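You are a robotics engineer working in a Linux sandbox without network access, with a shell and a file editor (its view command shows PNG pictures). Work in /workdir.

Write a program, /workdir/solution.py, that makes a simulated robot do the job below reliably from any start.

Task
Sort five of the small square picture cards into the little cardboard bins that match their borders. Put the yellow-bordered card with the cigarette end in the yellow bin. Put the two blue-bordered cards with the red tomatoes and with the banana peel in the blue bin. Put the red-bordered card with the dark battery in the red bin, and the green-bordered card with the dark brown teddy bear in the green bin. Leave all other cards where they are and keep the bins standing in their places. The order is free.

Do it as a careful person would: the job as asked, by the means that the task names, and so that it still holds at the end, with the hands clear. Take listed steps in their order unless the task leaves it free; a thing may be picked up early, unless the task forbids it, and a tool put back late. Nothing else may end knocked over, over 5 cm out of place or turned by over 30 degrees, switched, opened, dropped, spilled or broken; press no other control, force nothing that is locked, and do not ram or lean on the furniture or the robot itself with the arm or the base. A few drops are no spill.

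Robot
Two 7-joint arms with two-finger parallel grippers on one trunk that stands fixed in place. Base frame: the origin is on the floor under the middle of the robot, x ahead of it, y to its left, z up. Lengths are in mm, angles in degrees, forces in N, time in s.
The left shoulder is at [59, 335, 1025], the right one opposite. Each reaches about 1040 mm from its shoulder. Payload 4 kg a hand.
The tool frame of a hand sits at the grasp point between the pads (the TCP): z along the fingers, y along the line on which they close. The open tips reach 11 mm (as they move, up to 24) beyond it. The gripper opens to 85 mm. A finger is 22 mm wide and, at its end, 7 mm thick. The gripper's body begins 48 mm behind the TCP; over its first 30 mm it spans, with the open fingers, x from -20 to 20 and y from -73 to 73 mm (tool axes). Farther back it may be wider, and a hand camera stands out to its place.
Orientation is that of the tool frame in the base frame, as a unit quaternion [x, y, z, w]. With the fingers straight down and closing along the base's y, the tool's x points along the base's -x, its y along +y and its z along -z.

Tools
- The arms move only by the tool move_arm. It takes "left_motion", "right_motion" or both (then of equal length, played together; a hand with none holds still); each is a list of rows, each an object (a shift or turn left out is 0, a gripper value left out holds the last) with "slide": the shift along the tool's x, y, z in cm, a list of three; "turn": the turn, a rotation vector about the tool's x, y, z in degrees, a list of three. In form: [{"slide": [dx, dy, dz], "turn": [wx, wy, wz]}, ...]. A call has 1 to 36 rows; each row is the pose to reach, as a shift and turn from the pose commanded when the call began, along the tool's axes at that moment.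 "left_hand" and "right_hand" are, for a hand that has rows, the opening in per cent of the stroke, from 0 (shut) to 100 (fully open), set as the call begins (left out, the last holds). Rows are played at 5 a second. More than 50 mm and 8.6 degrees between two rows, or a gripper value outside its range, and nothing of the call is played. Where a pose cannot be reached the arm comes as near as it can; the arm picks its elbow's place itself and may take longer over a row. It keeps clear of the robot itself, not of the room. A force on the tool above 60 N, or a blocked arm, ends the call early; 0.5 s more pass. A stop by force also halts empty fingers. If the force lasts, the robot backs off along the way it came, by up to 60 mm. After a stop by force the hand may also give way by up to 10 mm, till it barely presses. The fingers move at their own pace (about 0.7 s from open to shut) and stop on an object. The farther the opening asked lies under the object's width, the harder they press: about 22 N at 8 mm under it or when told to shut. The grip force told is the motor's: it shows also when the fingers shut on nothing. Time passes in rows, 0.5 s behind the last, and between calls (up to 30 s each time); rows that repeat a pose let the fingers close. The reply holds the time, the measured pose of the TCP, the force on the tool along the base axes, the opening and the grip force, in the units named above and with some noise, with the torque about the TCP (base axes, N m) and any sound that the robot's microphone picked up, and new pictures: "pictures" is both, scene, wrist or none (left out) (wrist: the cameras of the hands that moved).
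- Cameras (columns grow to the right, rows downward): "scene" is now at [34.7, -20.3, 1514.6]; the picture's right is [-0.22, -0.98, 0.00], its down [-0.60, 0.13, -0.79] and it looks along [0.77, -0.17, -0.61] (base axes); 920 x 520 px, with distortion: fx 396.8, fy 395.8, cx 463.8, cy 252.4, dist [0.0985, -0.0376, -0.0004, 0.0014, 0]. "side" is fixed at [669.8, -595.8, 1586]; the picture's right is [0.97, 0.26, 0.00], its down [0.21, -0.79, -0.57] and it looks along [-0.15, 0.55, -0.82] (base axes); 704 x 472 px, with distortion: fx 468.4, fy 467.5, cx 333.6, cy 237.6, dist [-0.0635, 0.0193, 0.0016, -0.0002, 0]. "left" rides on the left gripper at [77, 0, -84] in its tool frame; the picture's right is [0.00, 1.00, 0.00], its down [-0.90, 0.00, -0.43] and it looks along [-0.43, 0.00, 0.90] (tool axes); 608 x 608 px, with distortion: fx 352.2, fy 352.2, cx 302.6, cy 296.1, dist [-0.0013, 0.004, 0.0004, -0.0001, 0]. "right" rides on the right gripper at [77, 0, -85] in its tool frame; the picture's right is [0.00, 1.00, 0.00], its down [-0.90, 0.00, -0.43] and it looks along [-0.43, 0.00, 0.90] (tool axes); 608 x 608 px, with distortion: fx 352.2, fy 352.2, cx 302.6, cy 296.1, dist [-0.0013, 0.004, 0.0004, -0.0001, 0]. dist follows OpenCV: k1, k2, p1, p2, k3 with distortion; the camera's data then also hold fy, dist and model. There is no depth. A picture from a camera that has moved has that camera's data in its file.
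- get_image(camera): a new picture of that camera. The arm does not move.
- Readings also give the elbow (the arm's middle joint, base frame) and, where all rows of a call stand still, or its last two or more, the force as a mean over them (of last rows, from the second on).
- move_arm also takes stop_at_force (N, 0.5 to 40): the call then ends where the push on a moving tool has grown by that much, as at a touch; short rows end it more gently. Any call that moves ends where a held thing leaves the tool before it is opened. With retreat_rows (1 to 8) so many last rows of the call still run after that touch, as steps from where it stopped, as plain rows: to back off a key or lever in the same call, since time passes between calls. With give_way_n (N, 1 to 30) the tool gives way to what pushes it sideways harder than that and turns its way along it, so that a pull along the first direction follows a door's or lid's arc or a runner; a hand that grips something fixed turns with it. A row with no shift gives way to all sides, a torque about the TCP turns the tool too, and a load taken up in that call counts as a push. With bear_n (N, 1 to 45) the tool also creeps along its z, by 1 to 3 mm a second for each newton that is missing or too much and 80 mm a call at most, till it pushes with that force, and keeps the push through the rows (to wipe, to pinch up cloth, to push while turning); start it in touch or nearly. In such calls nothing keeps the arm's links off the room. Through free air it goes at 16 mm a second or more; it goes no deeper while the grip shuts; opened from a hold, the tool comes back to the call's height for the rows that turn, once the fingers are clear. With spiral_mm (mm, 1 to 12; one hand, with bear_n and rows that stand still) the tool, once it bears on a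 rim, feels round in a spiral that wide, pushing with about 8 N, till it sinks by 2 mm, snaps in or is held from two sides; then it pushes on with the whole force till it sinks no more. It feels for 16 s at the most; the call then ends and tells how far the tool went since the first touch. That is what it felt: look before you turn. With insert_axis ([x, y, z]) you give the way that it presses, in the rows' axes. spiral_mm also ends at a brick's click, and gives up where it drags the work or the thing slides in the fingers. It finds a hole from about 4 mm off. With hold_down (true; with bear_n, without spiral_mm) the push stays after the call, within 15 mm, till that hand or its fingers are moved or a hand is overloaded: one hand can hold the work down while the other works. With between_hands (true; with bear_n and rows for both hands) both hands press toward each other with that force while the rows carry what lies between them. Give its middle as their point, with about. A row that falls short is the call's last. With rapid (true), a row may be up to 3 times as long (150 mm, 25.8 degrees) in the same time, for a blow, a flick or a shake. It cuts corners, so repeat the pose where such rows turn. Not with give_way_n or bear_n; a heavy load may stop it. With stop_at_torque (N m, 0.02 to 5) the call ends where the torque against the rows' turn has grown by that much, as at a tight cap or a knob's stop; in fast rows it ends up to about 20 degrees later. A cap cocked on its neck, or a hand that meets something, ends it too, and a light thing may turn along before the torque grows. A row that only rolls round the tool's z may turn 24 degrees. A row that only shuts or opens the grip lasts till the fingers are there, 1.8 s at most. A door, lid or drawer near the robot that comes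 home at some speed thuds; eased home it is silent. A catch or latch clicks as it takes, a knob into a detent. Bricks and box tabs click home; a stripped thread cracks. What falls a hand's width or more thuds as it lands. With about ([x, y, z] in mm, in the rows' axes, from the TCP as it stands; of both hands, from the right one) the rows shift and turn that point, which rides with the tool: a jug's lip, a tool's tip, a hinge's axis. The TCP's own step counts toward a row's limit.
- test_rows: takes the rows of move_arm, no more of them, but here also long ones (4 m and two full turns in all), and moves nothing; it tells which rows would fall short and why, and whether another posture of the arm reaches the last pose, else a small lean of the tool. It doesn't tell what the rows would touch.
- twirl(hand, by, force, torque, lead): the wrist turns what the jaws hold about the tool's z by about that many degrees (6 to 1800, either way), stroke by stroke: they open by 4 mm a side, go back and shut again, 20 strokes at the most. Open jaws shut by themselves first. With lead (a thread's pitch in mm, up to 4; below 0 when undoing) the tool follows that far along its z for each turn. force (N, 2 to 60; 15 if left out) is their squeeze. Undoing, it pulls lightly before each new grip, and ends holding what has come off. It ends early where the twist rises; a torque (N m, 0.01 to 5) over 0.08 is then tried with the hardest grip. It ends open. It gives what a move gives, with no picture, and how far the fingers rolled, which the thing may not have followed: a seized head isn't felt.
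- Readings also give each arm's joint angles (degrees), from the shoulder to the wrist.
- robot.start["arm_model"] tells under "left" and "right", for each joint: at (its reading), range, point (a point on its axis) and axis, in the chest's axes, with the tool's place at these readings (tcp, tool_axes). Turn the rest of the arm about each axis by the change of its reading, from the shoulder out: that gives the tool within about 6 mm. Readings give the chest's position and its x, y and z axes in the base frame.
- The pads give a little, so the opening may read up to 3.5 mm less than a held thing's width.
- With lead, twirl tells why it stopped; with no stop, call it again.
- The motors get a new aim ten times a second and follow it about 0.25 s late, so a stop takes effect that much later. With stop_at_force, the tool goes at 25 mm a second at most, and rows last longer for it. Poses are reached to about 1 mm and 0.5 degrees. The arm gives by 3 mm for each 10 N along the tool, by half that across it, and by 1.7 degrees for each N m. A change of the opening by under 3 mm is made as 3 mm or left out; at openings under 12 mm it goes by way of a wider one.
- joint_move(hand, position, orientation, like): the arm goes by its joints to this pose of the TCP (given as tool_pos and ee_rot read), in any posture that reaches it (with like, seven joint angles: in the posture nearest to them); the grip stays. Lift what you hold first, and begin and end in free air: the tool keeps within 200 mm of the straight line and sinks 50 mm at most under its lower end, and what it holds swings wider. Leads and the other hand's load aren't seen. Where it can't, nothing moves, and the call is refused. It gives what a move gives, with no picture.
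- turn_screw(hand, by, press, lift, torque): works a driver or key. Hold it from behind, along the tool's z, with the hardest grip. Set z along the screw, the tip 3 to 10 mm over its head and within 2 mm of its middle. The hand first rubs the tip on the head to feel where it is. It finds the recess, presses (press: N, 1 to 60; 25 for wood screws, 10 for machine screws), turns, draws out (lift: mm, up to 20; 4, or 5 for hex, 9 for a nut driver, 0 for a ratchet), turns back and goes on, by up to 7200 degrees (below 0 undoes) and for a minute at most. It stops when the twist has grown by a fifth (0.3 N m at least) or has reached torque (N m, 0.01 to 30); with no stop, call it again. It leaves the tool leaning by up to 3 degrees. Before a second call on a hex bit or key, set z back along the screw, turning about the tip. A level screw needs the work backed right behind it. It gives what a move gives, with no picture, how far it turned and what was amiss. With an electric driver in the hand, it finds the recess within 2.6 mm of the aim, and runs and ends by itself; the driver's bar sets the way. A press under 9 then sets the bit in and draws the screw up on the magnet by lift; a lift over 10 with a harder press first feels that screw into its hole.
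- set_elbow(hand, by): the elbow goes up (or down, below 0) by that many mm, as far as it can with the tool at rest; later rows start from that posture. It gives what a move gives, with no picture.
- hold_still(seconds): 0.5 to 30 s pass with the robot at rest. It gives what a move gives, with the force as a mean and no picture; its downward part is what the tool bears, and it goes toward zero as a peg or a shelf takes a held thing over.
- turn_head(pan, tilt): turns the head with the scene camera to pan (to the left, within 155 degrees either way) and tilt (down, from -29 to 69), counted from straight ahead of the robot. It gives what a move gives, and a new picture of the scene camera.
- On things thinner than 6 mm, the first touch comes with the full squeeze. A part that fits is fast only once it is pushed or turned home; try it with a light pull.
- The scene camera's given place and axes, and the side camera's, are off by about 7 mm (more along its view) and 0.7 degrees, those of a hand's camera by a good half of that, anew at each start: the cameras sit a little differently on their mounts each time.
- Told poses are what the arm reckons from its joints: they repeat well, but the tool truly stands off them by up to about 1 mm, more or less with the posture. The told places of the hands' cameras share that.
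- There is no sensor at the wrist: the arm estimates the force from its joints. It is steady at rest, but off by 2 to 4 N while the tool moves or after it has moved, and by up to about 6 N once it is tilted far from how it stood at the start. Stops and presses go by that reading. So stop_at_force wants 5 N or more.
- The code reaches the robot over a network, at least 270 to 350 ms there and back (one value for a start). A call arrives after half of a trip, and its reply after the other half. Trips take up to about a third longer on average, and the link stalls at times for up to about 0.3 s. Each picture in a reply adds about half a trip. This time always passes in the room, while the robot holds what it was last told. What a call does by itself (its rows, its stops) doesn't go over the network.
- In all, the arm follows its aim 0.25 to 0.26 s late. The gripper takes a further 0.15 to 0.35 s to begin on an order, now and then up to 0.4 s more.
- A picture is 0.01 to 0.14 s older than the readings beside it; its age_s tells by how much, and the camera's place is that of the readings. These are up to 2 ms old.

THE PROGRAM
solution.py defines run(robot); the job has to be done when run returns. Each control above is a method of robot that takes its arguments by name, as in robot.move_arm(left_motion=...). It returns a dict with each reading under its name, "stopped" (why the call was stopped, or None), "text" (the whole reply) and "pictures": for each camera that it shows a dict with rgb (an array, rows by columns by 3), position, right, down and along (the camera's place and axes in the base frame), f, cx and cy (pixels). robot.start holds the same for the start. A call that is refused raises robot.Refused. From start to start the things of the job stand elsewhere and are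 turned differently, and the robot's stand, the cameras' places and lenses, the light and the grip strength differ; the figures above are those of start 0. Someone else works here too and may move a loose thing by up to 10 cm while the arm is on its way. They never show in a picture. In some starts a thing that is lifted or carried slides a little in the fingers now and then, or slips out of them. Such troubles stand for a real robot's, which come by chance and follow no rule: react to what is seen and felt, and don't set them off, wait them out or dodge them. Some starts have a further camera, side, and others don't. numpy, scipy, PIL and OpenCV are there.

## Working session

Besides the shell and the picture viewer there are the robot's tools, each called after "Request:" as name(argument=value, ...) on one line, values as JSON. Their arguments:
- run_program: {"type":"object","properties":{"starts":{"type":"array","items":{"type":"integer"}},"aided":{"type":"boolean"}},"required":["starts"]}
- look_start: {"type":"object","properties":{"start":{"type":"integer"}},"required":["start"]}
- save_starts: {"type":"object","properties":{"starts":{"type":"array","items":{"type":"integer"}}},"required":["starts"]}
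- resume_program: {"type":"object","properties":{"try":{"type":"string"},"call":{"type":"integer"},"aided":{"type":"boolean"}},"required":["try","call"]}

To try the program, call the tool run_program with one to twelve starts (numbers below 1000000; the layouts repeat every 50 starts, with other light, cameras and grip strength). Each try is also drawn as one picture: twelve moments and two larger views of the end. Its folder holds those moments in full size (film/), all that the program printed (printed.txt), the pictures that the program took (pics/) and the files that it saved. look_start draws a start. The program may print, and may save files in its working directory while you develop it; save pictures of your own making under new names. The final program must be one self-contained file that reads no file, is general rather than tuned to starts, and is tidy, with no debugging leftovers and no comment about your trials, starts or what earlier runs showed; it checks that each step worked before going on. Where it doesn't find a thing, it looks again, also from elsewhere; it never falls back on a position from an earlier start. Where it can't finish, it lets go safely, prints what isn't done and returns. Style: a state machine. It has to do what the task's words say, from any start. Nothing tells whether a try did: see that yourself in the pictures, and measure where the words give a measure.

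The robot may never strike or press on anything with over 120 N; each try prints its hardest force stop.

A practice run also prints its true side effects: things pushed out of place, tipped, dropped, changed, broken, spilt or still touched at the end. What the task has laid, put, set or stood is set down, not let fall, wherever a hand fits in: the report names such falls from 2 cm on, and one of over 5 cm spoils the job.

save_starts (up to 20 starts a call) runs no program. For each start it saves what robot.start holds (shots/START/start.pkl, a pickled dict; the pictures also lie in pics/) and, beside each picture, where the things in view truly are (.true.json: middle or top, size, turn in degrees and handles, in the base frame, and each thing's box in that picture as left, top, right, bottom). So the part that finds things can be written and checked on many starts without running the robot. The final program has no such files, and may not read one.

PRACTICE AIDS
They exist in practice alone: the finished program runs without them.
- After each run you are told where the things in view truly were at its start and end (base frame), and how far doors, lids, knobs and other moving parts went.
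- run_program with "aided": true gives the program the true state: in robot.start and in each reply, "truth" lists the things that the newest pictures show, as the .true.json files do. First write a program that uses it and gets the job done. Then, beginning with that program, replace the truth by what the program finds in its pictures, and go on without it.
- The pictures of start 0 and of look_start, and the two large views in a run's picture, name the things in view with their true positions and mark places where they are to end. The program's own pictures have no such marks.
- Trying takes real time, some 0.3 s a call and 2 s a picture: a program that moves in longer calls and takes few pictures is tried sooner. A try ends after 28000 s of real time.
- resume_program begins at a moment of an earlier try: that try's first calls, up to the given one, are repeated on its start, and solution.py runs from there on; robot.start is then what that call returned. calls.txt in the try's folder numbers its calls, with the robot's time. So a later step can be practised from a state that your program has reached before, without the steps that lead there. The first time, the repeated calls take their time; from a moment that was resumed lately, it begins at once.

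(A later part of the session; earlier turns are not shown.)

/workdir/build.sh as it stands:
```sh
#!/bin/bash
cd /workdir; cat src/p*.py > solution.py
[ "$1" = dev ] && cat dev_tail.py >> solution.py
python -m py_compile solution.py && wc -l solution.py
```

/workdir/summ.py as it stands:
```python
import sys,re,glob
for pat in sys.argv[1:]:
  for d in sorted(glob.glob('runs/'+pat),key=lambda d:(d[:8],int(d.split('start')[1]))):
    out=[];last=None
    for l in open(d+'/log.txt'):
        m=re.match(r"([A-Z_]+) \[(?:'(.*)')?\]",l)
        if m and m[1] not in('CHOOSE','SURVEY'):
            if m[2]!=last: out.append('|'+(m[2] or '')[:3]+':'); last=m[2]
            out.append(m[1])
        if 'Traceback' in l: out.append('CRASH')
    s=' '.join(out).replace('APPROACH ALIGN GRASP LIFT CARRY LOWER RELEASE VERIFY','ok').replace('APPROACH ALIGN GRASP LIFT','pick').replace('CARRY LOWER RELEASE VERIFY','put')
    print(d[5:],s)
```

Request:
run_program(starts=[200,201,202,203,204,205,206,207,208,209,210,211], aided=false)

```text
start 200: the program ran to its end; ended at 242 s after 72 calls; force stops 0; side effects: none; picture: runs/022_start200/film.png
truly, at the start (base frame, mm): cigarette end card middle [552.0, -166.0, 761.0], turned -10.0 degrees; yellow other-waste bin middle [651.0, 29.0, 785.0], turned -165.0 degrees; tomato card middle [590.0, 199.0, 761.0], turned 94.0 degrees; blue kitchen waste bin middle [721.0, 289.0, 785.0], turned 19.0 degrees; battery card middle [634.0, -169.0, 761.0], turned -68.0 degrees; red hazardous waste bin middle [793.0, -98.0, 785.0], turned -179.0 degrees; teddy card middle [746.0, -354.0, 761.0], turned 92.0 degrees; green recycling bin middle [722.0, -215.0, 785.0], turned -172.0 degrees; banana peel card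 middle [729.0, 31.0, 761.0], turned -23.0 degrees
truly, at the end (base frame, mm): cigarette end card middle [649.0, 31.0, 763.0], turned 15.0 degrees; yellow other-waste bin middle [651.0, 29.0, 785.0], turned -165.0 degrees; tomato card middle [720.0, 284.0, 763.0], turned 109.0 degrees; blue kitchen waste bin middle [721.0, 289.0, 785.0], turned 19.0 degrees; battery card middle [793.0, -96.0, 763.0], turned -88.0 degrees; red hazardous waste bin middle [793.0, -98.0, 785.0], turned -179.0 degrees; teddy card middle [720.0, -217.0, 763.0], turned 97.0 degrees; green recycling bin middle [722.0, -215.0, 785.0], turned -172.0 degrees; banana peel card middle [721.0, 282.0, 766.0], turned 19.0 degrees

start 201: the program ran to its end; ended at 286 s after 85 calls; force stops 0; side effects: none; picture: runs/022_start201/film.png
truly, at the start (base frame, mm): cigarette end card middle [688.0, -172.0, 761.0], turned -169.0 degrees; yellow other-waste bin middle [640.0, -24.0, 785.0], turned 117.0 degrees; tomato card middle [801.0, 334.0, 761.0], turned 85.0 degrees; blue kitchen waste bin middle [790.0, 83.0, 785.0], turned -68.0 degrees; battery card middle [749.0, -136.0, 761.0], turned 99.0 degrees; red hazardous waste bin middle [780.0, -42.0, 785.0], turned -175.0 degrees; teddy card middle [617.0, -299.0, 761.0], turned 4.0 degrees; green recycling bin middle [834.0, -388.0, 785.0], turned -27.0 degrees; banana peel card middle [629.0, 307.0, 761.0], turned -92.0 degrees
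truly, at the end (base frame, mm): cigarette end card middle [643.0, -23.0, 763.0], turned -70.0 degrees; yellow other-waste bin middle [640.0, -24.0, 785.0], turned 117.0 degrees; tomato card middle [790.0, 84.0, 763.0], turned 22.0 degrees; blue kitchen waste bin middle [790.0, 83.0, 785.0], turned -68.0 degrees; battery card middle [779.0, -42.0, 763.0], turned 96.0 degrees; red hazardous waste bin middle [780.0, -42.0, 785.0], turned -175.0 degrees; teddy card middle [830.0, -396.0, 763.0], turned -26.0 degrees; green recycling bin middle [834.0, -388.0, 785.0], turned -27.0 degrees; banana peel card middle [786.0, 84.0, 766.0], turned -156.0 degrees
LIFT was cut short: stopped in row 6 (right hand): the held thing left the tool; the commanded pose is now the measured one
The cigarette end card slipped out of the fingers.
CARRY was cut short: stopped in row 8 (right hand): the held thing left the tool; the commanded pose is now the measured one
The teddy bear card slipped out of the fingers.

start 202: the program ran to its end; ended at 240 s after 67 calls; force stops 0; side effects: none; picture: runs/022_start202/film.png
truly, at the start (base frame, mm): cigarette end card middle [618.0, 97.0, 761.0], turned -63.0 degrees; yellow other-waste bin middle [752.0, 92.0, 785.0], turned -29.0 degrees; tomato card middle [680.0, 212.0, 761.0], turned -13.0 degrees; blue kitchen waste bin middle [748.0, 291.0, 785.0], turned 94.0 degrees; battery card middle [603.0, -179.0, 761.0], turned -73.0 degrees; red hazardous waste bin middle [701.0, -127.0, 785.0], turned 138.0 degrees; teddy card middle [673.0, 13.0, 761.0], turned 162.0 degrees; green recycling bin middle [614.0, -345.0, 785.0], turned 176.0 degrees; banana peel card middle [691.0, 170.0, 761.0], turned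 67.0 degrees
truly, at the end (base frame, mm): cigarette end card middle [751.0, 93.0, 763.0], turned -22.0 degrees; yellow other-waste bin middle [752.0, 92.0, 785.0], turned -29.0 degrees; tomato card middle [752.0, 291.0, 763.0], turned -168.0 degrees; blue kitchen waste bin middle [748.0, 291.0, 785.0], turned 94.0 degrees; battery card middle [703.0, -121.0, 763.0], turned -132.0 degrees; red hazardous waste bin middle [701.0, -127.0, 785.0], turned 138.0 degrees; teddy card middle [611.0, -338.0, 763.0], turned 86.0 degrees; green recycling bin middle [614.0, -345.0, 785.0], turned 176.0 degrees; banana peel card middle [752.0, 291.0, 766.0], turned 12.0 degrees

start 203: the program ran to its end; ended at 233 s after 67 calls; force stops 0; side effects: none; picture: runs/022_start203/film.png
truly, at the start (base frame, mm): cigarette end card middle [693.0, 79.0, 761.0], turned -177.0 degrees; yellow other-waste bin middle [678.0, -92.0, 785.0], turned 59.0 degrees; tomato card middle [840.0, 287.0, 761.0], turned 175.0 degrees; blue kitchen waste bin middle [799.0, 371.0, 785.0], turned 159.0 degrees; battery card middle [616.0, 54.0, 761.0], turned 96.0 degrees; red hazardous waste bin middle [794.0, 90.0, 785.0], turned 142.0 degrees; teddy card middle [751.0, -427.0, 761.0], turned 4.0 degrees; green recycling bin middle [796.0, -272.0, 785.0], turned 48.0 degrees; banana peel card middle [691.0, 338.0, 761.0], turned 54.0 degrees
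truly, at the end (base frame, mm): cigarette end card middle [676.0, -94.0, 763.0], turned -120.0 degrees; yellow other-waste bin middle [678.0, -92.0, 785.0], turned 59.0 degrees; tomato card middle [799.0, 381.0, 763.0], turned 160.0 degrees; blue kitchen waste bin middle [799.0, 371.0, 785.0], turned 159.0 degrees; battery card middle [793.0, 89.0, 763.0], turned 52.0 degrees; red hazardous waste bin middle [794.0, 90.0, 785.0], turned 142.0 degrees; teddy card middle [797.0, -275.0, 763.0], turned 48.0 degrees; green recycling bin middle [796.0, -272.0, 785.0], turned 48.0 degrees; banana peel card middle [798.0, 372.0, 766.0], turned 69.0 degrees

start 204: the program ran to its end; ended at 242 s after 67 calls; force stops 0; side effects: none; picture: runs/022_start204/film.png
truly, at the start (base frame, mm): cigarette end card middle [843.0, 121.0, 761.0], turned 124.0 degrees; yellow other-waste bin middle [670.0, 183.0, 785.0], turned 178.0 degrees; tomato card middle [802.0, 309.0, 761.0], turned 168.0 degrees; blue kitchen waste bin middle [839.0, 440.0, 785.0], turned 75.0 degrees; battery card middle [692.0, 0.0, 761.0], turned 112.0 degrees; red hazardous waste bin middle [828.0, -74.0, 785.0], turned -150.0 degrees; teddy card middle [855.0, -433.0, 761.0], turned 169.0 degrees; green recycling bin middle [689.0, -286.0, 785.0], turned 76.0 degrees; banana peel card middle [767.0, 358.0, 761.0], turned 8.0 degrees
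truly, at the end (base frame, mm): cigarette end card middle [668.0, 190.0, 763.0], turned 172.0 degrees; yellow other-waste bin middle [670.0, 183.0, 785.0], turned 178.0 degrees; tomato card middle [838.0, 438.0, 763.0], turned -114.0 degrees; blue kitchen waste bin middle [839.0, 440.0, 785.0], turned 75.0 degrees; battery card middle [827.0, -72.0, 763.0], turned 120.0 degrees; red hazardous waste bin middle [828.0, -74.0, 785.0], turned -150.0 degrees; teddy card middle [689.0, -286.0, 763.0], turned -104.0 degrees; green recycling bin middle [689.0, -286.0, 785.0], turned 76.0 degrees; banana peel card middle [839.0, 438.0, 766.0], turned 67.0 degrees

start 205: the program ran to its end; ended at 241 s after 67 calls; force stops 0; side effects: none; picture: runs/022_start205/film.png
truly, at the start (base frame, mm): cigarette end card middle [826.0, 168.0, 761.0], turned 179.0 degrees; yellow other-waste bin middle [850.0, -101.0, 785.0], turned -3.0 degrees; tomato card middle [851.0, 247.0, 761.0], turned 142.0 degrees; blue kitchen waste bin middle [845.0, 385.0, 785.0], turned -50.0 degrees; battery card middle [749.0, -82.0, 761.0], turned 79.0 degrees; red hazardous waste bin middle [763.0, -211.0, 785.0], turned 17.0 degrees; teddy card middle [701.0, -391.0, 761.0], turned -21.0 degrees; green recycling bin middle [743.0, -468.0, 785.0], turned 51.0 degrees; banana peel card middle [640.0, 233.0, 761.0], turned -167.0 degrees
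truly, at the end (base frame, mm): cigarette end card middle [843.0, -103.0, 763.0], turned 176.0 degrees; yellow other-waste bin middle [850.0, -101.0, 785.0], turned -3.0 degrees; tomato card middle [848.0, 385.0, 763.0], turned 139.0 degrees; blue kitchen waste bin middle [845.0, 385.0, 785.0], turned -50.0 degrees; battery card middle [758.0, -211.0, 763.0], turned 107.0 degrees; red hazardous waste bin middle [763.0, -211.0, 785.0], turned 17.0 degrees; teddy card middle [746.0, -474.0, 763.0], turned 52.0 degrees; green recycling bin middle [743.0, -468.0, 785.0], turned 51.0 degrees; banana peel card middle [840.0, 382.0, 766.0], turned 130.0 degrees

start 206: the program ran to its end; ended at 243 s after 67 calls; force stops 0; side effects: none; picture: runs/022_start206/film.png
truly, at the start (base frame, mm): cigarette end card middle [743.0, -112.0, 761.0], turned -28.0 degrees; yellow other-waste bin middle [793.0, 164.0, 785.0], turned -87.0 degrees; tomato card middle [633.0, 387.0, 761.0], turned -152.0 degrees; blue kitchen waste bin middle [841.0, 358.0, 785.0], turned 80.0 degrees; battery card middle [767.0, -242.0, 761.0], turned -23.0 degrees; red hazardous waste bin middle [814.0, -48.0, 785.0], turned -174.0 degrees; teddy card middle [722.0, -42.0, 761.0], turned 171.0 degrees; green recycling bin middle [750.0, -375.0, 785.0], turned -88.0 degrees; banana peel card middle [789.0, 261.0, 761.0], turned -107.0 degrees
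truly, at the end (base frame, mm): cigarette end card middle [789.0, 167.0, 763.0], turned -86.0 degrees; yellow other-waste bin middle [793.0, 164.0, 785.0], turned -87.0 degrees; tomato card middle [842.0, 356.0, 763.0], turned -101.0 degrees; blue kitchen waste bin middle [841.0, 358.0, 785.0], turned 80.0 degrees; battery card middle [815.0, -45.0, 763.0], turned 6.0 degrees; red hazardous waste bin middle [814.0, -48.0, 785.0], turned -174.0 degrees; teddy card middle [746.0, -376.0, 763.0], turned 99.0 degrees; green recycling bin middle [750.0, -375.0, 785.0], turned -88.0 degrees; banana peel card middle [845.0, 357.0, 766.0], turned -12.0 degrees

start 207: the program ran to its end; ended at 275 s after 74 calls; force stops 0; side effects: none; picture: runs/022_start207/film.png
truly, at the start (base frame, mm): cigarette end card middle [891.0, 140.0, 761.0], turned 165.0 degrees; yellow other-waste bin middle [822.0, 130.0, 785.0], turned -91.0 degrees; tomato card middle [673.0, 137.0, 761.0], turned 34.0 degrees; blue kitchen waste bin middle [826.0, 237.0, 785.0], turned -65.0 degrees; battery card middle [900.0, -256.0, 761.0], turned 9.0 degrees; red hazardous waste bin middle [834.0, -62.0, 785.0], turned -104.0 degrees; teddy card middle [861.0, -439.0, 761.0], turned 28.0 degrees; green recycling bin middle [808.0, -346.0, 785.0], turned -137.0 degrees; banana peel card middle [645.0, 300.0, 761.0], turned -159.0 degrees
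truly, at the end (base frame, mm): cigarette end card middle [817.0, 134.0, 763.0], turned 94.0 degrees; yellow other-waste bin middle [820.0, 130.0, 785.0], turned -91.0 degrees; tomato card middle [820.0, 235.0, 763.0], turned 25.0 degrees; blue kitchen waste bin middle [826.0, 237.0, 785.0], turned -65.0 degrees; battery card middle [832.0, -62.0, 763.0], turned 67.0 degrees; red hazardous waste bin middle [833.0, -62.0, 785.0], turned -104.0 degrees; teddy card middle [804.0, -347.0, 763.0], turned 42.0 degrees; green recycling bin middle [808.0, -346.0, 785.0], turned -137.0 degrees; banana peel card middle [819.0, 237.0, 766.0], turned 115.0 degrees

start 208: the program ran to its end; ended at 251 s after 67 calls; force stops 0; side effects: none; picture: runs/022_start208/film.png
truly, at the start (base frame, mm): cigarette end card middle [751.0, -76.0, 761.0], turned 57.0 degrees; yellow other-waste bin middle [839.0, 36.0, 785.0], turned 142.0 degrees; tomato card middle [706.0, 173.0, 761.0], turned 172.0 degrees; blue kitchen waste bin middle [835.0, 204.0, 785.0], turned 118.0 degrees; battery card middle [801.0, -139.0, 761.0], turned -87.0 degrees; red hazardous waste bin middle [874.0, -72.0, 785.0], turned -90.0 degrees; teddy card middle [734.0, -374.0, 761.0], turned 170.0 degrees; green recycling bin middle [881.0, -389.0, 785.0], turned 121.0 degrees; banana peel card middle [723.0, 87.0, 761.0], turned 93.0 degrees
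truly, at the end (base frame, mm): cigarette end card middle [842.0, 43.0, 763.0], turned 60.0 degrees; yellow other-waste bin middle [839.0, 36.0, 785.0], turned 142.0 degrees; tomato card middle [838.0, 207.0, 763.0], turned 119.0 degrees; blue kitchen waste bin middle [835.0, 204.0, 785.0], turned 118.0 degrees; battery card middle [873.0, -71.0, 763.0], turned -10.0 degrees; red hazardous waste bin middle [874.0, -72.0, 785.0], turned -90.0 degrees; teddy card middle [878.0, -384.0, 763.0], turned 128.0 degrees; green recycling bin middle [881.0, -389.0, 785.0], turned 121.0 degrees; banana peel card middle [841.0, 211.0, 766.0], turned 37.0 degrees

start 209: the program ran to its end; ended at 263 s after 75 calls; force stops 0; side effects: none; picture: runs/022_start209/film.png
truly, at the start (base frame, mm): cigarette end card middle [626.0, -155.0, 761.0], turned -150.0 degrees; yellow other-waste bin middle [817.0, -65.0, 785.0], turned -6.0 degrees; tomato card middle [732.0, 337.0, 761.0], turned 4.0 degrees; blue kitchen waste bin middle [838.0, 386.0, 785.0], turned -14.0 degrees; battery card middle [750.0, -88.0, 761.0], turned -86.0 degrees; red hazardous waste bin middle [667.0, 29.0, 785.0], turned 113.0 degrees; teddy card middle [671.0, -396.0, 761.0], turned 141.0 degrees; green recycling bin middle [703.0, -212.0, 785.0], turned -150.0 degrees; banana peel card middle [754.0, 270.0, 761.0], turned -173.0 degrees
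truly, at the end (base frame, mm): cigarette end card middle [815.0, -71.0, 763.0], turned -95.0 degrees; yellow other-waste bin middle [817.0, -65.0, 785.0], turned -6.0 degrees; tomato card middle [835.0, 378.0, 763.0], turned -14.0 degrees; blue kitchen waste bin middle [838.0, 386.0, 785.0], turned -14.0 degrees; battery card middle [669.0, 26.0, 763.0], turned 23.0 degrees; red hazardous waste bin middle [667.0, 29.0, 785.0], turned 113.0 degrees; teddy card middle [701.0, -215.0, 763.0], turned -150.0 degrees; green recycling bin middle [703.0, -212.0, 785.0], turned -150.0 degrees; banana peel card middle [836.0, 386.0, 766.0], turned 167.0 degrees

start 210: the program ran to its end; ended at 258 s after 72 calls; force stops 0; side effects: none; picture: runs/022_start210/film.png
truly, at the start (base frame, mm): cigarette end card middle [615.0, 106.0, 761.0], turned -49.0 degrees; yellow other-waste bin middle [844.0, 72.0, 785.0], turned 129.0 degrees; tomato card middle [647.0, 252.0, 761.0], turned -94.0 degrees; blue kitchen waste bin middle [718.0, 375.0, 785.0], turned 9.0 degrees; battery card middle [635.0, 29.0, 761.0], turned 93.0 degrees; red hazardous waste bin middle [782.0, -41.0, 785.0], turned -74.0 degrees; teddy card middle [688.0, -196.0, 761.0], turned -64.0 degrees; green recycling bin middle [780.0, -287.0, 785.0], turned -27.0 degrees; banana peel card middle [706.0, 110.0, 761.0], turned -176.0 degrees
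truly, at the end (base frame, mm): cigarette end card middle [843.0, 74.0, 763.0], turned -42.0 degrees; yellow other-waste bin middle [844.0, 72.0, 785.0], turned 129.0 degrees; tomato card middle [717.0, 371.0, 763.0], turned -82.0 degrees; blue kitchen waste bin middle [718.0, 375.0, 785.0], turned 9.0 degrees; battery card middle [777.0, -40.0, 763.0], turned 16.0 degrees; red hazardous waste bin middle [782.0, -41.0, 785.0], turned -74.0 degrees; teddy card middle [775.0, -291.0, 763.0], turned -116.0 degrees; green recycling bin middle [780.0, -287.0, 785.0], turned -27.0 degrees; banana peel card middle [717.0, 375.0, 766.0], turned -171.0 degrees

start 211: the program ran to its end; ended at 236 s after 66 calls; force stops 0; side effects: none; picture: runs/022_start211/film.png
truly, at the start (base frame, mm): cigarette end card middle [596.0, -64.0, 761.0], turned -33.0 degrees; yellow other-waste bin middle [789.0, 257.0, 785.0], turned 180.0 degrees; tomato card middle [573.0, 210.0, 761.0], turned 139.0 degrees; blue kitchen waste bin middle [614.0, 327.0, 785.0], turned 40.0 degrees; battery card middle [578.0, 66.0, 761.0], turned 99.0 degrees; red hazardous waste bin middle [716.0, -104.0, 785.0], turned 18.0 degrees; teddy card middle [548.0, -356.0, 761.0], turned -57.0 degrees; green recycling bin middle [738.0, -443.0, 785.0], turned 105.0 degrees; banana peel card middle [636.0, 190.0, 761.0], turned 168.0 degrees
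truly, at the end (base frame, mm): cigarette end card middle [788.0, 263.0, 763.0], turned 0.0 degrees; yellow other-waste bin middle [789.0, 257.0, 785.0], turned 180.0 degrees; tomato card middle [611.0, 323.0, 763.0], turned -140.0 degrees; blue kitchen waste bin middle [614.0, 327.0, 785.0], turned 40.0 degrees; battery card middle [713.0, -107.0, 763.0], turned 108.0 degrees; red hazardous waste bin middle [716.0, -104.0, 785.0], turned 18.0 degrees; teddy card middle [737.0, -442.0, 763.0], turned -165.0 degrees; green recycling bin middle [738.0, -443.0, 785.0], turned 105.0 degrees; banana peel card middle [615.0, 324.0, 766.0], turned -140.0 degrees
LOWER was cut short: the fingers are empty
The tomato card slipped out of the fingers.
```

View /workdir/runs/022_start211/film.png

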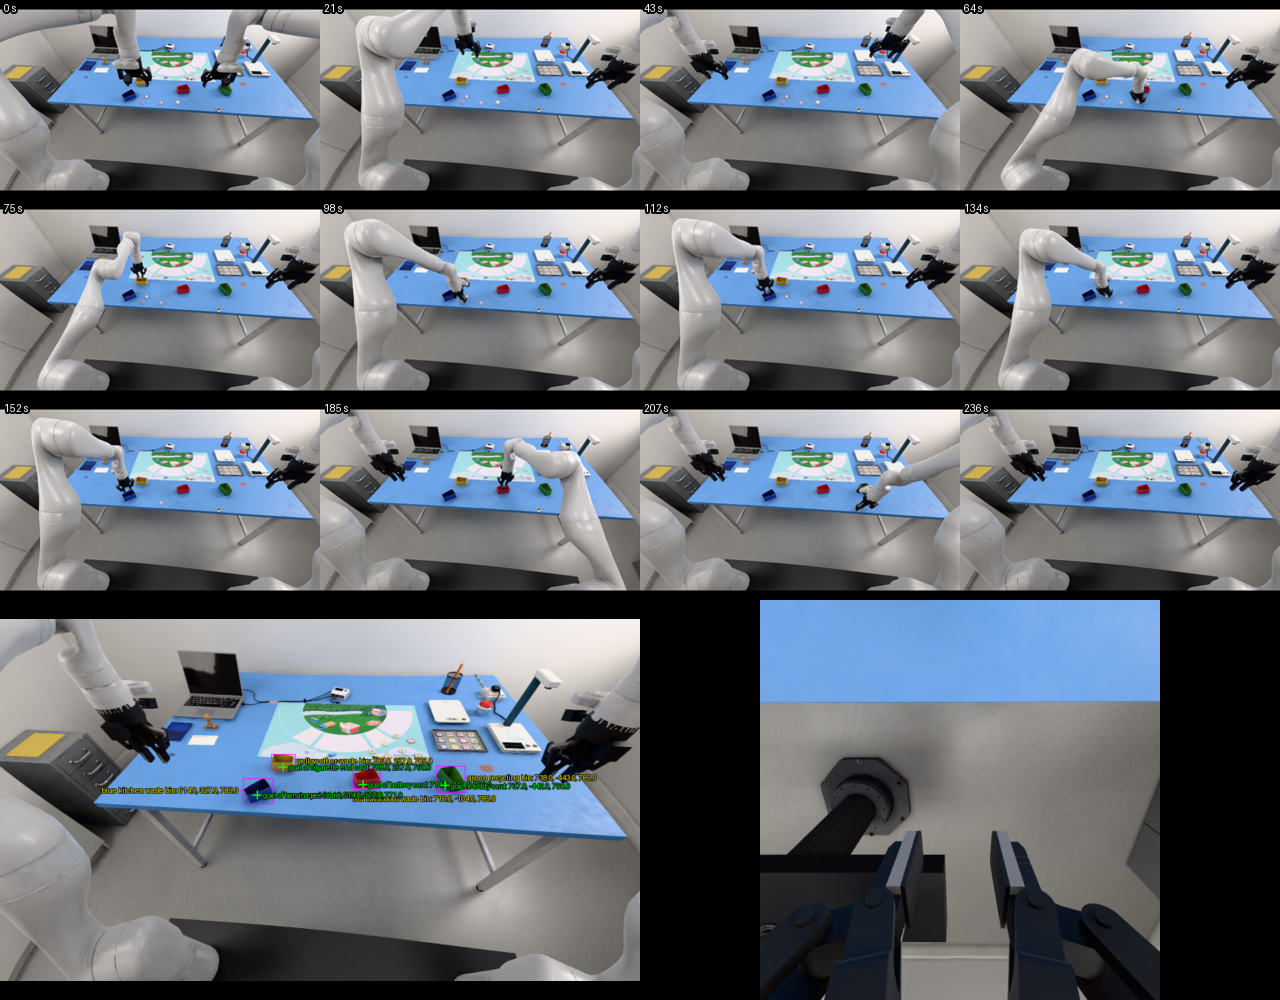

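```bash
cd /workdir; ls runs/022_start211 runs/022_start211/film; cat runs/022_start211/printed.txt; ./build.sh dev
```

```text
runs/022_start211:
calls.txt
film
film.png
pics
printed.txt
solution.py

runs/022_start211/film:
00_0s.png
01_21s.png
02_43s.png
03_64s.png
04_75s.png
05_98s.png
06_112s.png
07_134s.png
08_152s.png
09_185s.png
10_207s.png
11_236s.png
LOWER was cut short: the fingers are empty
The tomato card slipped out of the fingers.
1521 solution.py
```

Request:
run_program(starts=[212,213,214,215,216,217,218,219,220,221,222,223], aided=true)

```text
start 212: the program ran to its end; ended at 232 s after 67 calls; force stops 0; side effects: none; picture: runs/023_start212/film.png
truly, at the start (base frame, mm): cigarette end card middle [735.0, -16.0, 761.0], turned 91.0 degrees; yellow other-waste bin middle [801.0, -79.0, 785.0], turned -175.0 degrees; tomato card middle [658.0, -42.0, 761.0], turned -146.0 degrees; blue kitchen waste bin middle [647.0, 191.0, 785.0], turned 169.0 degrees; battery card middle [739.0, -200.0, 761.0], turned -147.0 degrees; red hazardous waste bin middle [628.0, -164.0, 785.0], turned 48.0 degrees; teddy card middle [827.0, -184.0, 761.0], turned -71.0 degrees; green recycling bin middle [788.0, -295.0, 785.0], turned 136.0 degrees; banana peel card middle [858.0, 44.0, 761.0], turned 27.0 degrees
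truly, at the end (base frame, mm): cigarette end card middle [801.0, -70.0, 763.0], turned 95.0 degrees; yellow other-waste bin middle [801.0, -79.0, 785.0], turned -175.0 degrees; tomato card middle [646.0, 191.0, 763.0], turned -101.0 degrees; blue kitchen waste bin middle [647.0, 191.0, 785.0], turned 169.0 degrees; battery card middle [625.0, -164.0, 763.0], turned -131.0 degrees; red hazardous waste bin middle [628.0, -164.0, 785.0], turned 48.0 degrees; teddy card middle [786.0, -294.0, 763.0], turned -135.0 degrees; green recycling bin middle [788.0, -295.0, 785.0], turned 136.0 degrees; banana peel card middle [643.0, 199.0, 766.0], turned -1.0 degrees
calls 65 t 231.6

start 213: the program ran to its end; ended at 257 s after 69 calls; force stops 0; side effects: none; picture: runs/023_start213/film.png
truly, at the start (base frame, mm): cigarette end card middle [850.0, -11.0, 761.0], turned -21.0 degrees; yellow other-waste bin middle [825.0, 120.0, 785.0], turned -90.0 degrees; tomato card middle [607.0, 311.0, 761.0], turned -155.0 degrees; blue kitchen waste bin middle [781.0, 217.0, 785.0], turned 51.0 degrees; battery card middle [663.0, -51.0, 761.0], turned 36.0 degrees; red hazardous waste bin middle [760.0, -4.0, 785.0], turned 143.0 degrees; teddy card middle [801.0, -245.0, 761.0], turned 28.0 degrees; green recycling bin middle [716.0, -140.0, 785.0], turned 107.0 degrees; banana peel card middle [743.0, 378.0, 761.0], turned 58.0 degrees
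truly, at the end (base frame, mm): cigarette end card middle [825.0, 123.0, 763.0], turned -80.0 degrees; yellow other-waste bin middle [825.0, 120.0, 785.0], turned -90.0 degrees; tomato card middle [782.0, 213.0, 763.0], turned -129.0 degrees; blue kitchen waste bin middle [781.0, 217.0, 785.0], turned 51.0 degrees; battery card middle [835.0, 27.0, 763.0], turned 55.0 degrees; red hazardous waste bin middle [831.0, 20.0, 785.0], turned 137.0 degrees; teddy card middle [722.0, -135.0, 763.0], turned -72.0 degrees; green recycling bin middle [716.0, -140.0, 785.0], turned 107.0 degrees; banana peel card middle [782.0, 212.0, 766.0], turned 141.0 degrees
calls 67 t 256.8

start 214: the program ran to its end; ended at 320 s after 84 calls; force stops 0; side effects: none; picture: runs/023_start214/film.png
truly, at the start (base frame, mm): cigarette end card middle [657.0, -29.0, 761.0], turned 40.0 degrees; yellow other-waste bin middle [632.0, 121.0, 785.0], turned 90.0 degrees; tomato card middle [701.0, 421.0, 761.0], turned -173.0 degrees; blue kitchen waste bin middle [816.0, 16.0, 785.0], turned 86.0 degrees; battery card middle [752.0, 129.0, 761.0], turned 54.0 degrees; red hazardous waste bin middle [787.0, -94.0, 785.0], turned -55.0 degrees; teddy card middle [637.0, -119.0, 761.0], turned -49.0 degrees; green recycling bin middle [835.0, -401.0, 785.0], turned 118.0 degrees; banana peel card middle [836.0, 284.0, 761.0], turned -92.0 degrees
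truly, at the end (base frame, mm): cigarette end card middle [637.0, 117.0, 763.0], turned 91.0 degrees; yellow other-waste bin middle [632.0, 121.0, 785.0], turned 90.0 degrees; tomato card middle [816.0, 22.0, 763.0], turned 97.0 degrees; blue kitchen waste bin middle [816.0, 16.0, 785.0], turned 86.0 degrees; battery card middle [781.0, -92.0, 763.0], turned -54.0 degrees; red hazardous waste bin middle [787.0, -94.0, 785.0], turned -55.0 degrees; teddy card middle [836.0, -396.0, 763.0], turned -151.0 degrees; green recycling bin middle [835.0, -401.0, 785.0], turned 118.0 degrees; banana peel card middle [816.0, 19.0, 766.0], turned -172.0 degrees
CARRY was cut short: stopped in row 4 (left hand): the held thing left the tool; the commanded pose is now the measured one
The tomato card slipped out of the fingers.
LIFT was cut short: stopped in row 6 (right hand): the held thing left the tool; the commanded pose is now the measured one
The teddy bear card slipped out of the fingers.
calls 82 t 320.1

start 215: the program ran to its end; ended at 456 s after 118 calls; force stops 0; side effects: none; picture: runs/023_start215/film.png
truly, at the start (base frame, mm): cigarette end card middle [789.0, -135.0, 761.0], turned 40.0 degrees; yellow other-waste bin middle [918.0, -8.0, 785.0], turned -179.0 degrees; tomato card middle [697.0, 248.0, 761.0], turned -120.0 degrees; blue kitchen waste bin middle [756.0, -19.0, 785.0], turned 18.0 degrees; battery card middle [806.0, -354.0, 761.0], turned 48.0 degrees; red hazardous waste bin middle [874.0, -122.0, 785.0], turned -90.0 degrees; teddy card middle [705.0, -135.0, 761.0], turned 166.0 degrees; green recycling bin middle [858.0, -276.0, 785.0], turned -130.0 degrees; banana peel card middle [683.0, 146.0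, 761.0], turned -10.0 degrees
truly, at the end (base frame, mm): cigarette end card middle [922.0, -1.0, 763.0], turned 89.0 degrees; yellow other-waste bin middle [918.0, -8.0, 785.0], turned -179.0 degrees; tomato card middle [754.0, -20.0, 763.0], turned -72.0 degrees; blue kitchen waste bin middle [756.0, -19.0, 785.0], turned 18.0 degrees; battery card middle [880.0, -123.0, 763.0], turned -109.0 degrees; red hazardous waste bin middle [874.0, -122.0, 785.0], turned -90.0 degrees; teddy card middle [855.0, -274.0, 763.0], turned -138.0 degrees; green recycling bin middle [858.0, -276.0, 785.0], turned -130.0 degrees; banana peel card middle [756.0, -22.0, 766.0], turned 107.0 degrees
LIFT was cut short: stopped in row 5 (left hand): the held thing left the tool; the commanded pose is now the measured one
The tomato card slipped out of the fingers.
CARRY was cut short: stopped in row 6 (right hand): the held thing left the tool; the commanded pose is now the measured one
The banana peel card slipped out of the fingers.
CARRY was cut short: stopped in row 22 (right hand): the held thing left the tool; the commanded pose is now the measured one
The battery card slipped out of the fingers.
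CARRY was cut short: stopped in row 4 (right hand): the held thing left the tool; the commanded pose is now the measured one
The battery card slipped out of the fingers.
LIFT was cut short: stopped in row 6 (right hand): the held thing left the tool; the commanded pose is now the measured one
The battery card slipped out of the fingers.
calls 116 t 455.4

start 216: the program ran to its end; ended at 245 s after 67 calls; force stops 0; side effects: none; picture: runs/023_start216/film.png
truly, at the start (base frame, mm): cigarette end card middle [697.0, 134.0, 761.0], turned 107.0 degrees; yellow other-waste bin middle [843.0, -16.0, 785.0], turned -26.0 degrees; tomato card middle [657.0, 72.0, 761.0], turned 4.0 degrees; blue kitchen waste bin middle [793.0, 119.0, 785.0], turned -42.0 degrees; battery card middle [782.0, -160.0, 761.0], turned 69.0 degrees; red hazardous waste bin middle [724.0, -73.0, 785.0], turned 75.0 degrees; teddy card middle [726.0, -488.0, 761.0], turned 35.0 degrees; green recycling bin middle [649.0, -290.0, 785.0], turned 144.0 degrees; banana peel card middle [623.0, 47.0, 761.0], turned -87.0 degrees
truly, at the end (base frame, mm): cigarette end card middle [836.0, -22.0, 763.0], turned 65.0 degrees; yellow other-waste bin middle [843.0, -16.0, 785.0], turned -26.0 degrees; tomato card middle [786.0, 116.0, 763.0], turned -42.0 degrees; blue kitchen waste bin middle [793.0, 119.0, 785.0], turned -42.0 degrees; battery card middle [725.0, -79.0, 763.0], turned 166.0 degrees; red hazardous waste bin middle [724.0, -73.0, 785.0], turned 75.0 degrees; teddy card middle [648.0, -290.0, 763.0], turned 55.0 degrees; green recycling bin middle [649.0, -290.0, 785.0], turned 144.0 degrees; banana peel card middle [785.0, 113.0, 766.0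], turned -132.0 degrees
calls 65 t 245.3

start 217: the program ran to its end; ended at 228 s after 67 calls; force stops 0; side effects: none; picture: runs/023_start217/film.png
truly, at the start (base frame, mm): cigarette end card middle [753.0, 249.0, 761.0], turned 76.0 degrees; yellow other-waste bin middle [802.0, 80.0, 785.0], turned -9.0 degrees; tomato card middle [639.0, 277.0, 761.0], turned -17.0 degrees; blue kitchen waste bin middle [620.0, 77.0, 785.0], turned -142.0 degrees; battery card middle [796.0, -83.0, 761.0], turned 174.0 degrees; red hazardous waste bin middle [803.0, -231.0, 785.0], turned 8.0 degrees; teddy card middle [748.0, -134.0, 761.0], turned 6.0 degrees; green recycling bin middle [789.0, -362.0, 785.0], turned 24.0 degrees; banana peel card middle [842.0, -40.0, 761.0], turned 54.0 degrees
truly, at the end (base frame, mm): cigarette end card middle [800.0, 71.0, 763.0], turned 82.0 degrees; yellow other-waste bin middle [802.0, 80.0, 785.0], turned -9.0 degrees; tomato card middle [618.0, 77.0, 763.0], turned 30.0 degrees; blue kitchen waste bin middle [620.0, 77.0, 785.0], turned -142.0 degrees; battery card middle [799.0, -231.0, 763.0], turned -172.0 degrees; red hazardous waste bin middle [803.0, -231.0, 785.0], turned 8.0 degrees; teddy card middle [787.0, -362.0, 763.0], turned 24.0 degrees; green recycling bin middle [789.0, -362.0, 785.0], turned 24.0 degrees; banana peel card middle [613.0, 79.0, 766.0], turned 38.0 degrees
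calls 65 t 227.7

start 218: the program ran to its end; ended at 244 s after 67 calls; force stops 0; side effects: none; picture: runs/023_start218/film.png
truly, at the start (base frame, mm): cigarette end card middle [670.0, 54.0, 761.0], turned 4.0 degrees; yellow other-waste bin middle [848.0, -66.0, 785.0], turned 152.0 degrees; tomato card middle [695.0, 148.0, 761.0], turned -77.0 degrees; blue kitchen waste bin middle [796.0, 269.0, 785.0], turned 159.0 degrees; battery card middle [745.0, -58.0, 761.0], turned -125.0 degrees; red hazardous waste bin middle [777.0, -251.0, 785.0], turned 109.0 degrees; teddy card middle [680.0, -412.0, 761.0], turned -24.0 degrees; green recycling bin middle [682.0, -346.0, 785.0], turned -83.0 degrees; banana peel card middle [862.0, 222.0, 761.0], turned -134.0 degrees
truly, at the end (base frame, mm): cigarette end card middle [847.0, -63.0, 763.0], turned -20.0 degrees; yellow other-waste bin middle [848.0, -66.0, 785.0], turned 152.0 degrees; tomato card middle [795.0, 275.0, 763.0], turned -110.0 degrees; blue kitchen waste bin middle [796.0, 269.0, 785.0], turned 159.0 degrees; battery card middle [778.0, -252.0, 763.0], turned 110.0 degrees; red hazardous waste bin middle [777.0, -251.0, 785.0], turned 109.0 degrees; teddy card middle [676.0, -346.0, 763.0], turned -166.0 degrees; green recycling bin middle [682.0, -346.0, 785.0], turned -83.0 degrees; banana peel card middle [795.0, 280.0, 766.0], turned -111.0 degrees
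calls 65 t 243.7

start 219: the program ran to its end; ended at 254 s after 67 calls; force stops 0; side effects: none; picture: runs/023_start219/film.png
truly, at the start (base frame, mm): cigarette end card middle [654.0, 188.0, 761.0], turned 122.0 degrees; yellow other-waste bin middle [835.0, -63.0, 785.0], turned 69.0 degrees; tomato card middle [707.0, 469.0, 761.0], turned 41.0 degrees; blue kitchen waste bin middle [891.0, 321.0, 785.0], turned -126.0 degrees; battery card middle [743.0, 117.0, 761.0], turned -68.0 degrees; red hazardous waste bin middle [694.0, -13.0, 785.0], turned 170.0 degrees; teddy card middle [704.0, -234.0, 761.0], turned -135.0 degrees; green recycling bin middle [839.0, -206.0, 785.0], turned -112.0 degrees; banana peel card middle [797.0, 203.0, 761.0], turned -124.0 degrees
truly, at the end (base frame, mm): cigarette end card middle [837.0, -70.0, 763.0], turned 150.0 degrees; yellow other-waste bin middle [835.0, -63.0, 785.0], turned 69.0 degrees; tomato card middle [887.0, 324.0, 763.0], turned 45.0 degrees; blue kitchen waste bin middle [891.0, 321.0, 785.0], turned -126.0 degrees; battery card middle [692.0, -7.0, 763.0], turned -99.0 degrees; red hazardous waste bin middle [694.0, -13.0, 785.0], turned 170.0 degrees; teddy card middle [841.0, -207.0, 763.0], turned -121.0 degrees; green recycling bin middle [839.0, -206.0, 785.0], turned -112.0 degrees; banana peel card middle [887.0, 323.0, 766.0], turned -45.0 degrees
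LOWER was cut short: the fingers are empty
The battery card slipped out of the fingers.
calls 65 t 254.1

start 220: the program ran to its end; ended at 239 s after 67 calls; force stops 0; side effects: none; picture: runs/023_start220/film.png
truly, at the start (base frame, mm): cigarette end card middle [797.0, 102.0, 761.0], turned -138.0 degrees; yellow other-waste bin middle [637.0, 111.0, 785.0], turned 0.0 degrees; tomato card middle [640.0, 23.0, 761.0], turned -80.0 degrees; blue kitchen waste bin middle [754.0, 257.0, 785.0], turned 178.0 degrees; battery card middle [631.0, -82.0, 761.0], turned 121.0 degrees; red hazardous waste bin middle [830.0, -105.0, 785.0], turned -64.0 degrees; teddy card middle [654.0, -148.0, 761.0], turned -1.0 degrees; green recycling bin middle [770.0, -213.0, 785.0], turned 91.0 degrees; banana peel card middle [865.0, 316.0, 761.0], turned 112.0 degrees
truly, at the end (base frame, mm): cigarette end card middle [636.0, 112.0, 763.0], turned -89.0 degrees; yellow other-waste bin middle [637.0, 111.0, 785.0], turned 0.0 degrees; tomato card middle [753.0, 261.0, 763.0], turned -9.0 degrees; blue kitchen waste bin middle [754.0, 257.0, 785.0], turned 178.0 degrees; battery card middle [829.0, -100.0, 763.0], turned 37.0 degrees; red hazardous waste bin middle [830.0, -105.0, 785.0], turned -64.0 degrees; teddy card middle [772.0, -212.0, 763.0], turned 84.0 degrees; green recycling bin middle [770.0, -213.0, 785.0], turned 91.0 degrees; banana peel card middle [753.0, 258.0, 766.0], turned 88.0 degrees
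calls 65 t 238.9

start 221: the program ran to its end; ended at 228 s after 67 calls; force stops 0; side effects: none; picture: runs/023_start221/film.png
truly, at the start (base frame, mm): cigarette end card middle [826.0, -123.0, 761.0], turned 93.0 degrees; yellow other-waste bin middle [745.0, 165.0, 785.0], turned 50.0 degrees; tomato card middle [621.0, 316.0, 761.0], turned -24.0 degrees; blue kitchen waste bin middle [619.0, 189.0, 785.0], turned -132.0 degrees; battery card middle [645.0, -256.0, 761.0], turned 150.0 degrees; red hazardous waste bin middle [731.0, -205.0, 785.0], turned -23.0 degrees; teddy card middle [602.0, -420.0, 761.0], turned -117.0 degrees; green recycling bin middle [763.0, -385.0, 785.0], turned 50.0 degrees; banana peel card middle [844.0, 273.0, 761.0], turned 85.0 degrees
truly, at the end (base frame, mm): cigarette end card middle [750.0, 154.0, 763.0], turned 140.0 degrees; yellow other-waste bin middle [745.0, 165.0, 785.0], turned 50.0 degrees; tomato card middle [617.0, 188.0, 763.0], turned 48.0 degrees; blue kitchen waste bin middle [619.0, 189.0, 785.0], turned -132.0 degrees; battery card middle [723.0, -210.0, 763.0], turned 157.0 degrees; red hazardous waste bin middle [731.0, -205.0, 785.0], turned -23.0 degrees; teddy card middle [763.0, -384.0, 763.0], turned -39.0 degrees; green recycling bin middle [763.0, -385.0, 785.0], turned 50.0 degrees; banana peel card middle [618.0, 188.0, 766.0], turned 138.0 degrees
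calls 65 t 227.4

start 222: the program ran to its end; ended at 311 s after 81 calls; force stops 0; side effects: none; picture: runs/023_start222/film.png
truly, at the start (base frame, mm): cigarette end card middle [683.0, 266.0, 761.0], turned 127.0 degrees; yellow other-waste bin middle [693.0, -69.0, 785.0], turned 92.0 degrees; tomato card middle [649.0, 39.0, 761.0], turned 47.0 degrees; blue kitchen waste bin middle [910.0, 94.0, 785.0], turned -167.0 degrees; battery card middle [846.0, -266.0, 761.0], turned -20.0 degrees; red hazardous waste bin middle [794.0, 77.0, 785.0], turned 162.0 degrees; teddy card middle [677.0, -354.0, 761.0], turned 101.0 degrees; green recycling bin middle [858.0, -141.0, 785.0], turned 132.0 degrees; banana peel card middle [704.0, 342.0, 761.0], turned 26.0 degrees
truly, at the end (base frame, mm): cigarette end card middle [696.0, -68.0, 763.0], turned 2.0 degrees; yellow other-waste bin middle [693.0, -69.0, 785.0], turned 92.0 degrees; tomato card middle [907.0, 104.0, 763.0], turned 103.0 degrees; blue kitchen waste bin middle [909.0, 95.0, 785.0], turned -167.0 degrees; battery card middle [788.0, 82.0, 763.0], turned -10.0 degrees; red hazardous waste bin middle [794.0, 77.0, 785.0], turned 162.0 degrees; teddy card middle [850.0, -142.0, 763.0], turned 48.0 degrees; green recycling bin middle [856.0, -143.0, 785.0], turned 132.0 degrees; banana peel card middle [908.0, 98.0, 766.0], turned 11.0 degrees
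CARRY was cut short: stopped in row 9 (right hand): the held thing left the tool; the commanded pose is now the measured one
The teddy bear card slipped out of the fingers.
calls 79 t 311.0

start 223: the program ran to its end; ended at 253 s after 69 calls; force stops 0; side effects: none; picture: runs/023_start223/film.png
truly, at the start (base frame, mm): cigarette end card middle [600.0, 29.0, 761.0], turned 122.0 degrees; yellow other-waste bin middle [816.0, 166.0, 785.0], turned 18.0 degrees; tomato card middle [671.0, 339.0, 761.0], turned -55.0 degrees; blue kitchen waste bin middle [706.0, 151.0, 785.0], turned -85.0 degrees; battery card middle [701.0, -63.0, 761.0], turned -94.0 degrees; red hazardous waste bin middle [791.0, -6.0, 785.0], turned -57.0 degrees; teddy card middle [810.0, -398.0, 761.0], turned 149.0 degrees; green recycling bin middle [775.0, -186.0, 785.0], turned -107.0 degrees; banana peel card middle [820.0, 319.0, 761.0], turned 90.0 degrees
truly, at the end (base frame, mm): cigarette end card middle [814.0, 161.0, 763.0], turned -161.0 degrees; yellow other-waste bin middle [816.0, 166.0, 785.0], turned 18.0 degrees; tomato card middle [704.0, 153.0, 763.0], turned -176.0 degrees; blue kitchen waste bin middle [706.0, 151.0, 785.0], turned -85.0 degrees; battery card middle [788.0, -74.0, 763.0], turned -143.0 degrees; red hazardous waste bin middle [789.0, -76.0, 785.0], turned -54.0 degrees; teddy card middle [776.0, -188.0, 763.0], turned -116.0 degrees; green recycling bin middle [775.0, -186.0, 785.0], turned -107.0 degrees; banana peel card middle [704.0, 151.0, 766.0], turned 13.0 degrees
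calls 67 t 252.5
```

```bash
cd /workdir; python summ.py '023_*'
```

```text
023_start212 |cig: ok |tom: ok |ban: ok |bat: ok |ted: ok |: FINISH
023_start213 |cig: ok |tom: ok |ban: ok |bat: pick CARRY put |ted: ok |: FINISH
023_start214 |cig: ok |tom: pick CARRY RECOVER RELEASE VERIFY ok |ban: ok |bat: ok |ted: pick RECOVER RELEASE VERIFY ok |: FINISH
023_start215 |cig: ok |tom: pick RECOVER RELEASE VERIFY ok |ban: pick CARRY RECOVER RELEASE VERIFY ok |bat: pick CARRY RECOVER RELEASE VERIFY APPROACH DRAG VERIFY pick CARRY RECOVER RELEASE VERIFY pick RECOVER RELEASE VERIFY |ted: ok |bat: ok |: FINISH
023_start216 |cig: ok |tom: ok |ban: ok |bat: ok |ted: ok |: FINISH
023_start217 |cig: ok |tom: ok |ban: ok |bat: ok |ted: ok |: FINISH
023_start218 |cig: ok |tom: ok |ban: ok |bat: ok |ted: ok |: FINISH
023_start219 |cig: ok |tom: ok |ban: ok |bat: pick CARRY LOWER RECOVER RELEASE VERIFY |ted: ok |: FINISH
023_start220 |cig: ok |tom: ok |ban: ok |bat: ok |ted: ok |: FINISH
023_start221 |cig: ok |tom: ok |ban: ok |bat: ok |ted: ok |: FINISH
023_start222 |cig: APPROACH ALIGN VERIFY ok |tom: ok |ban: ok |bat: ok |ted: pick CARRY RECOVER RELEASE VERIFY ok |: FINISH
023_start223 |cig: ok |tom: ok |ban: ok |bat: pick CARRY put |ted: ok |: FINISH
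```

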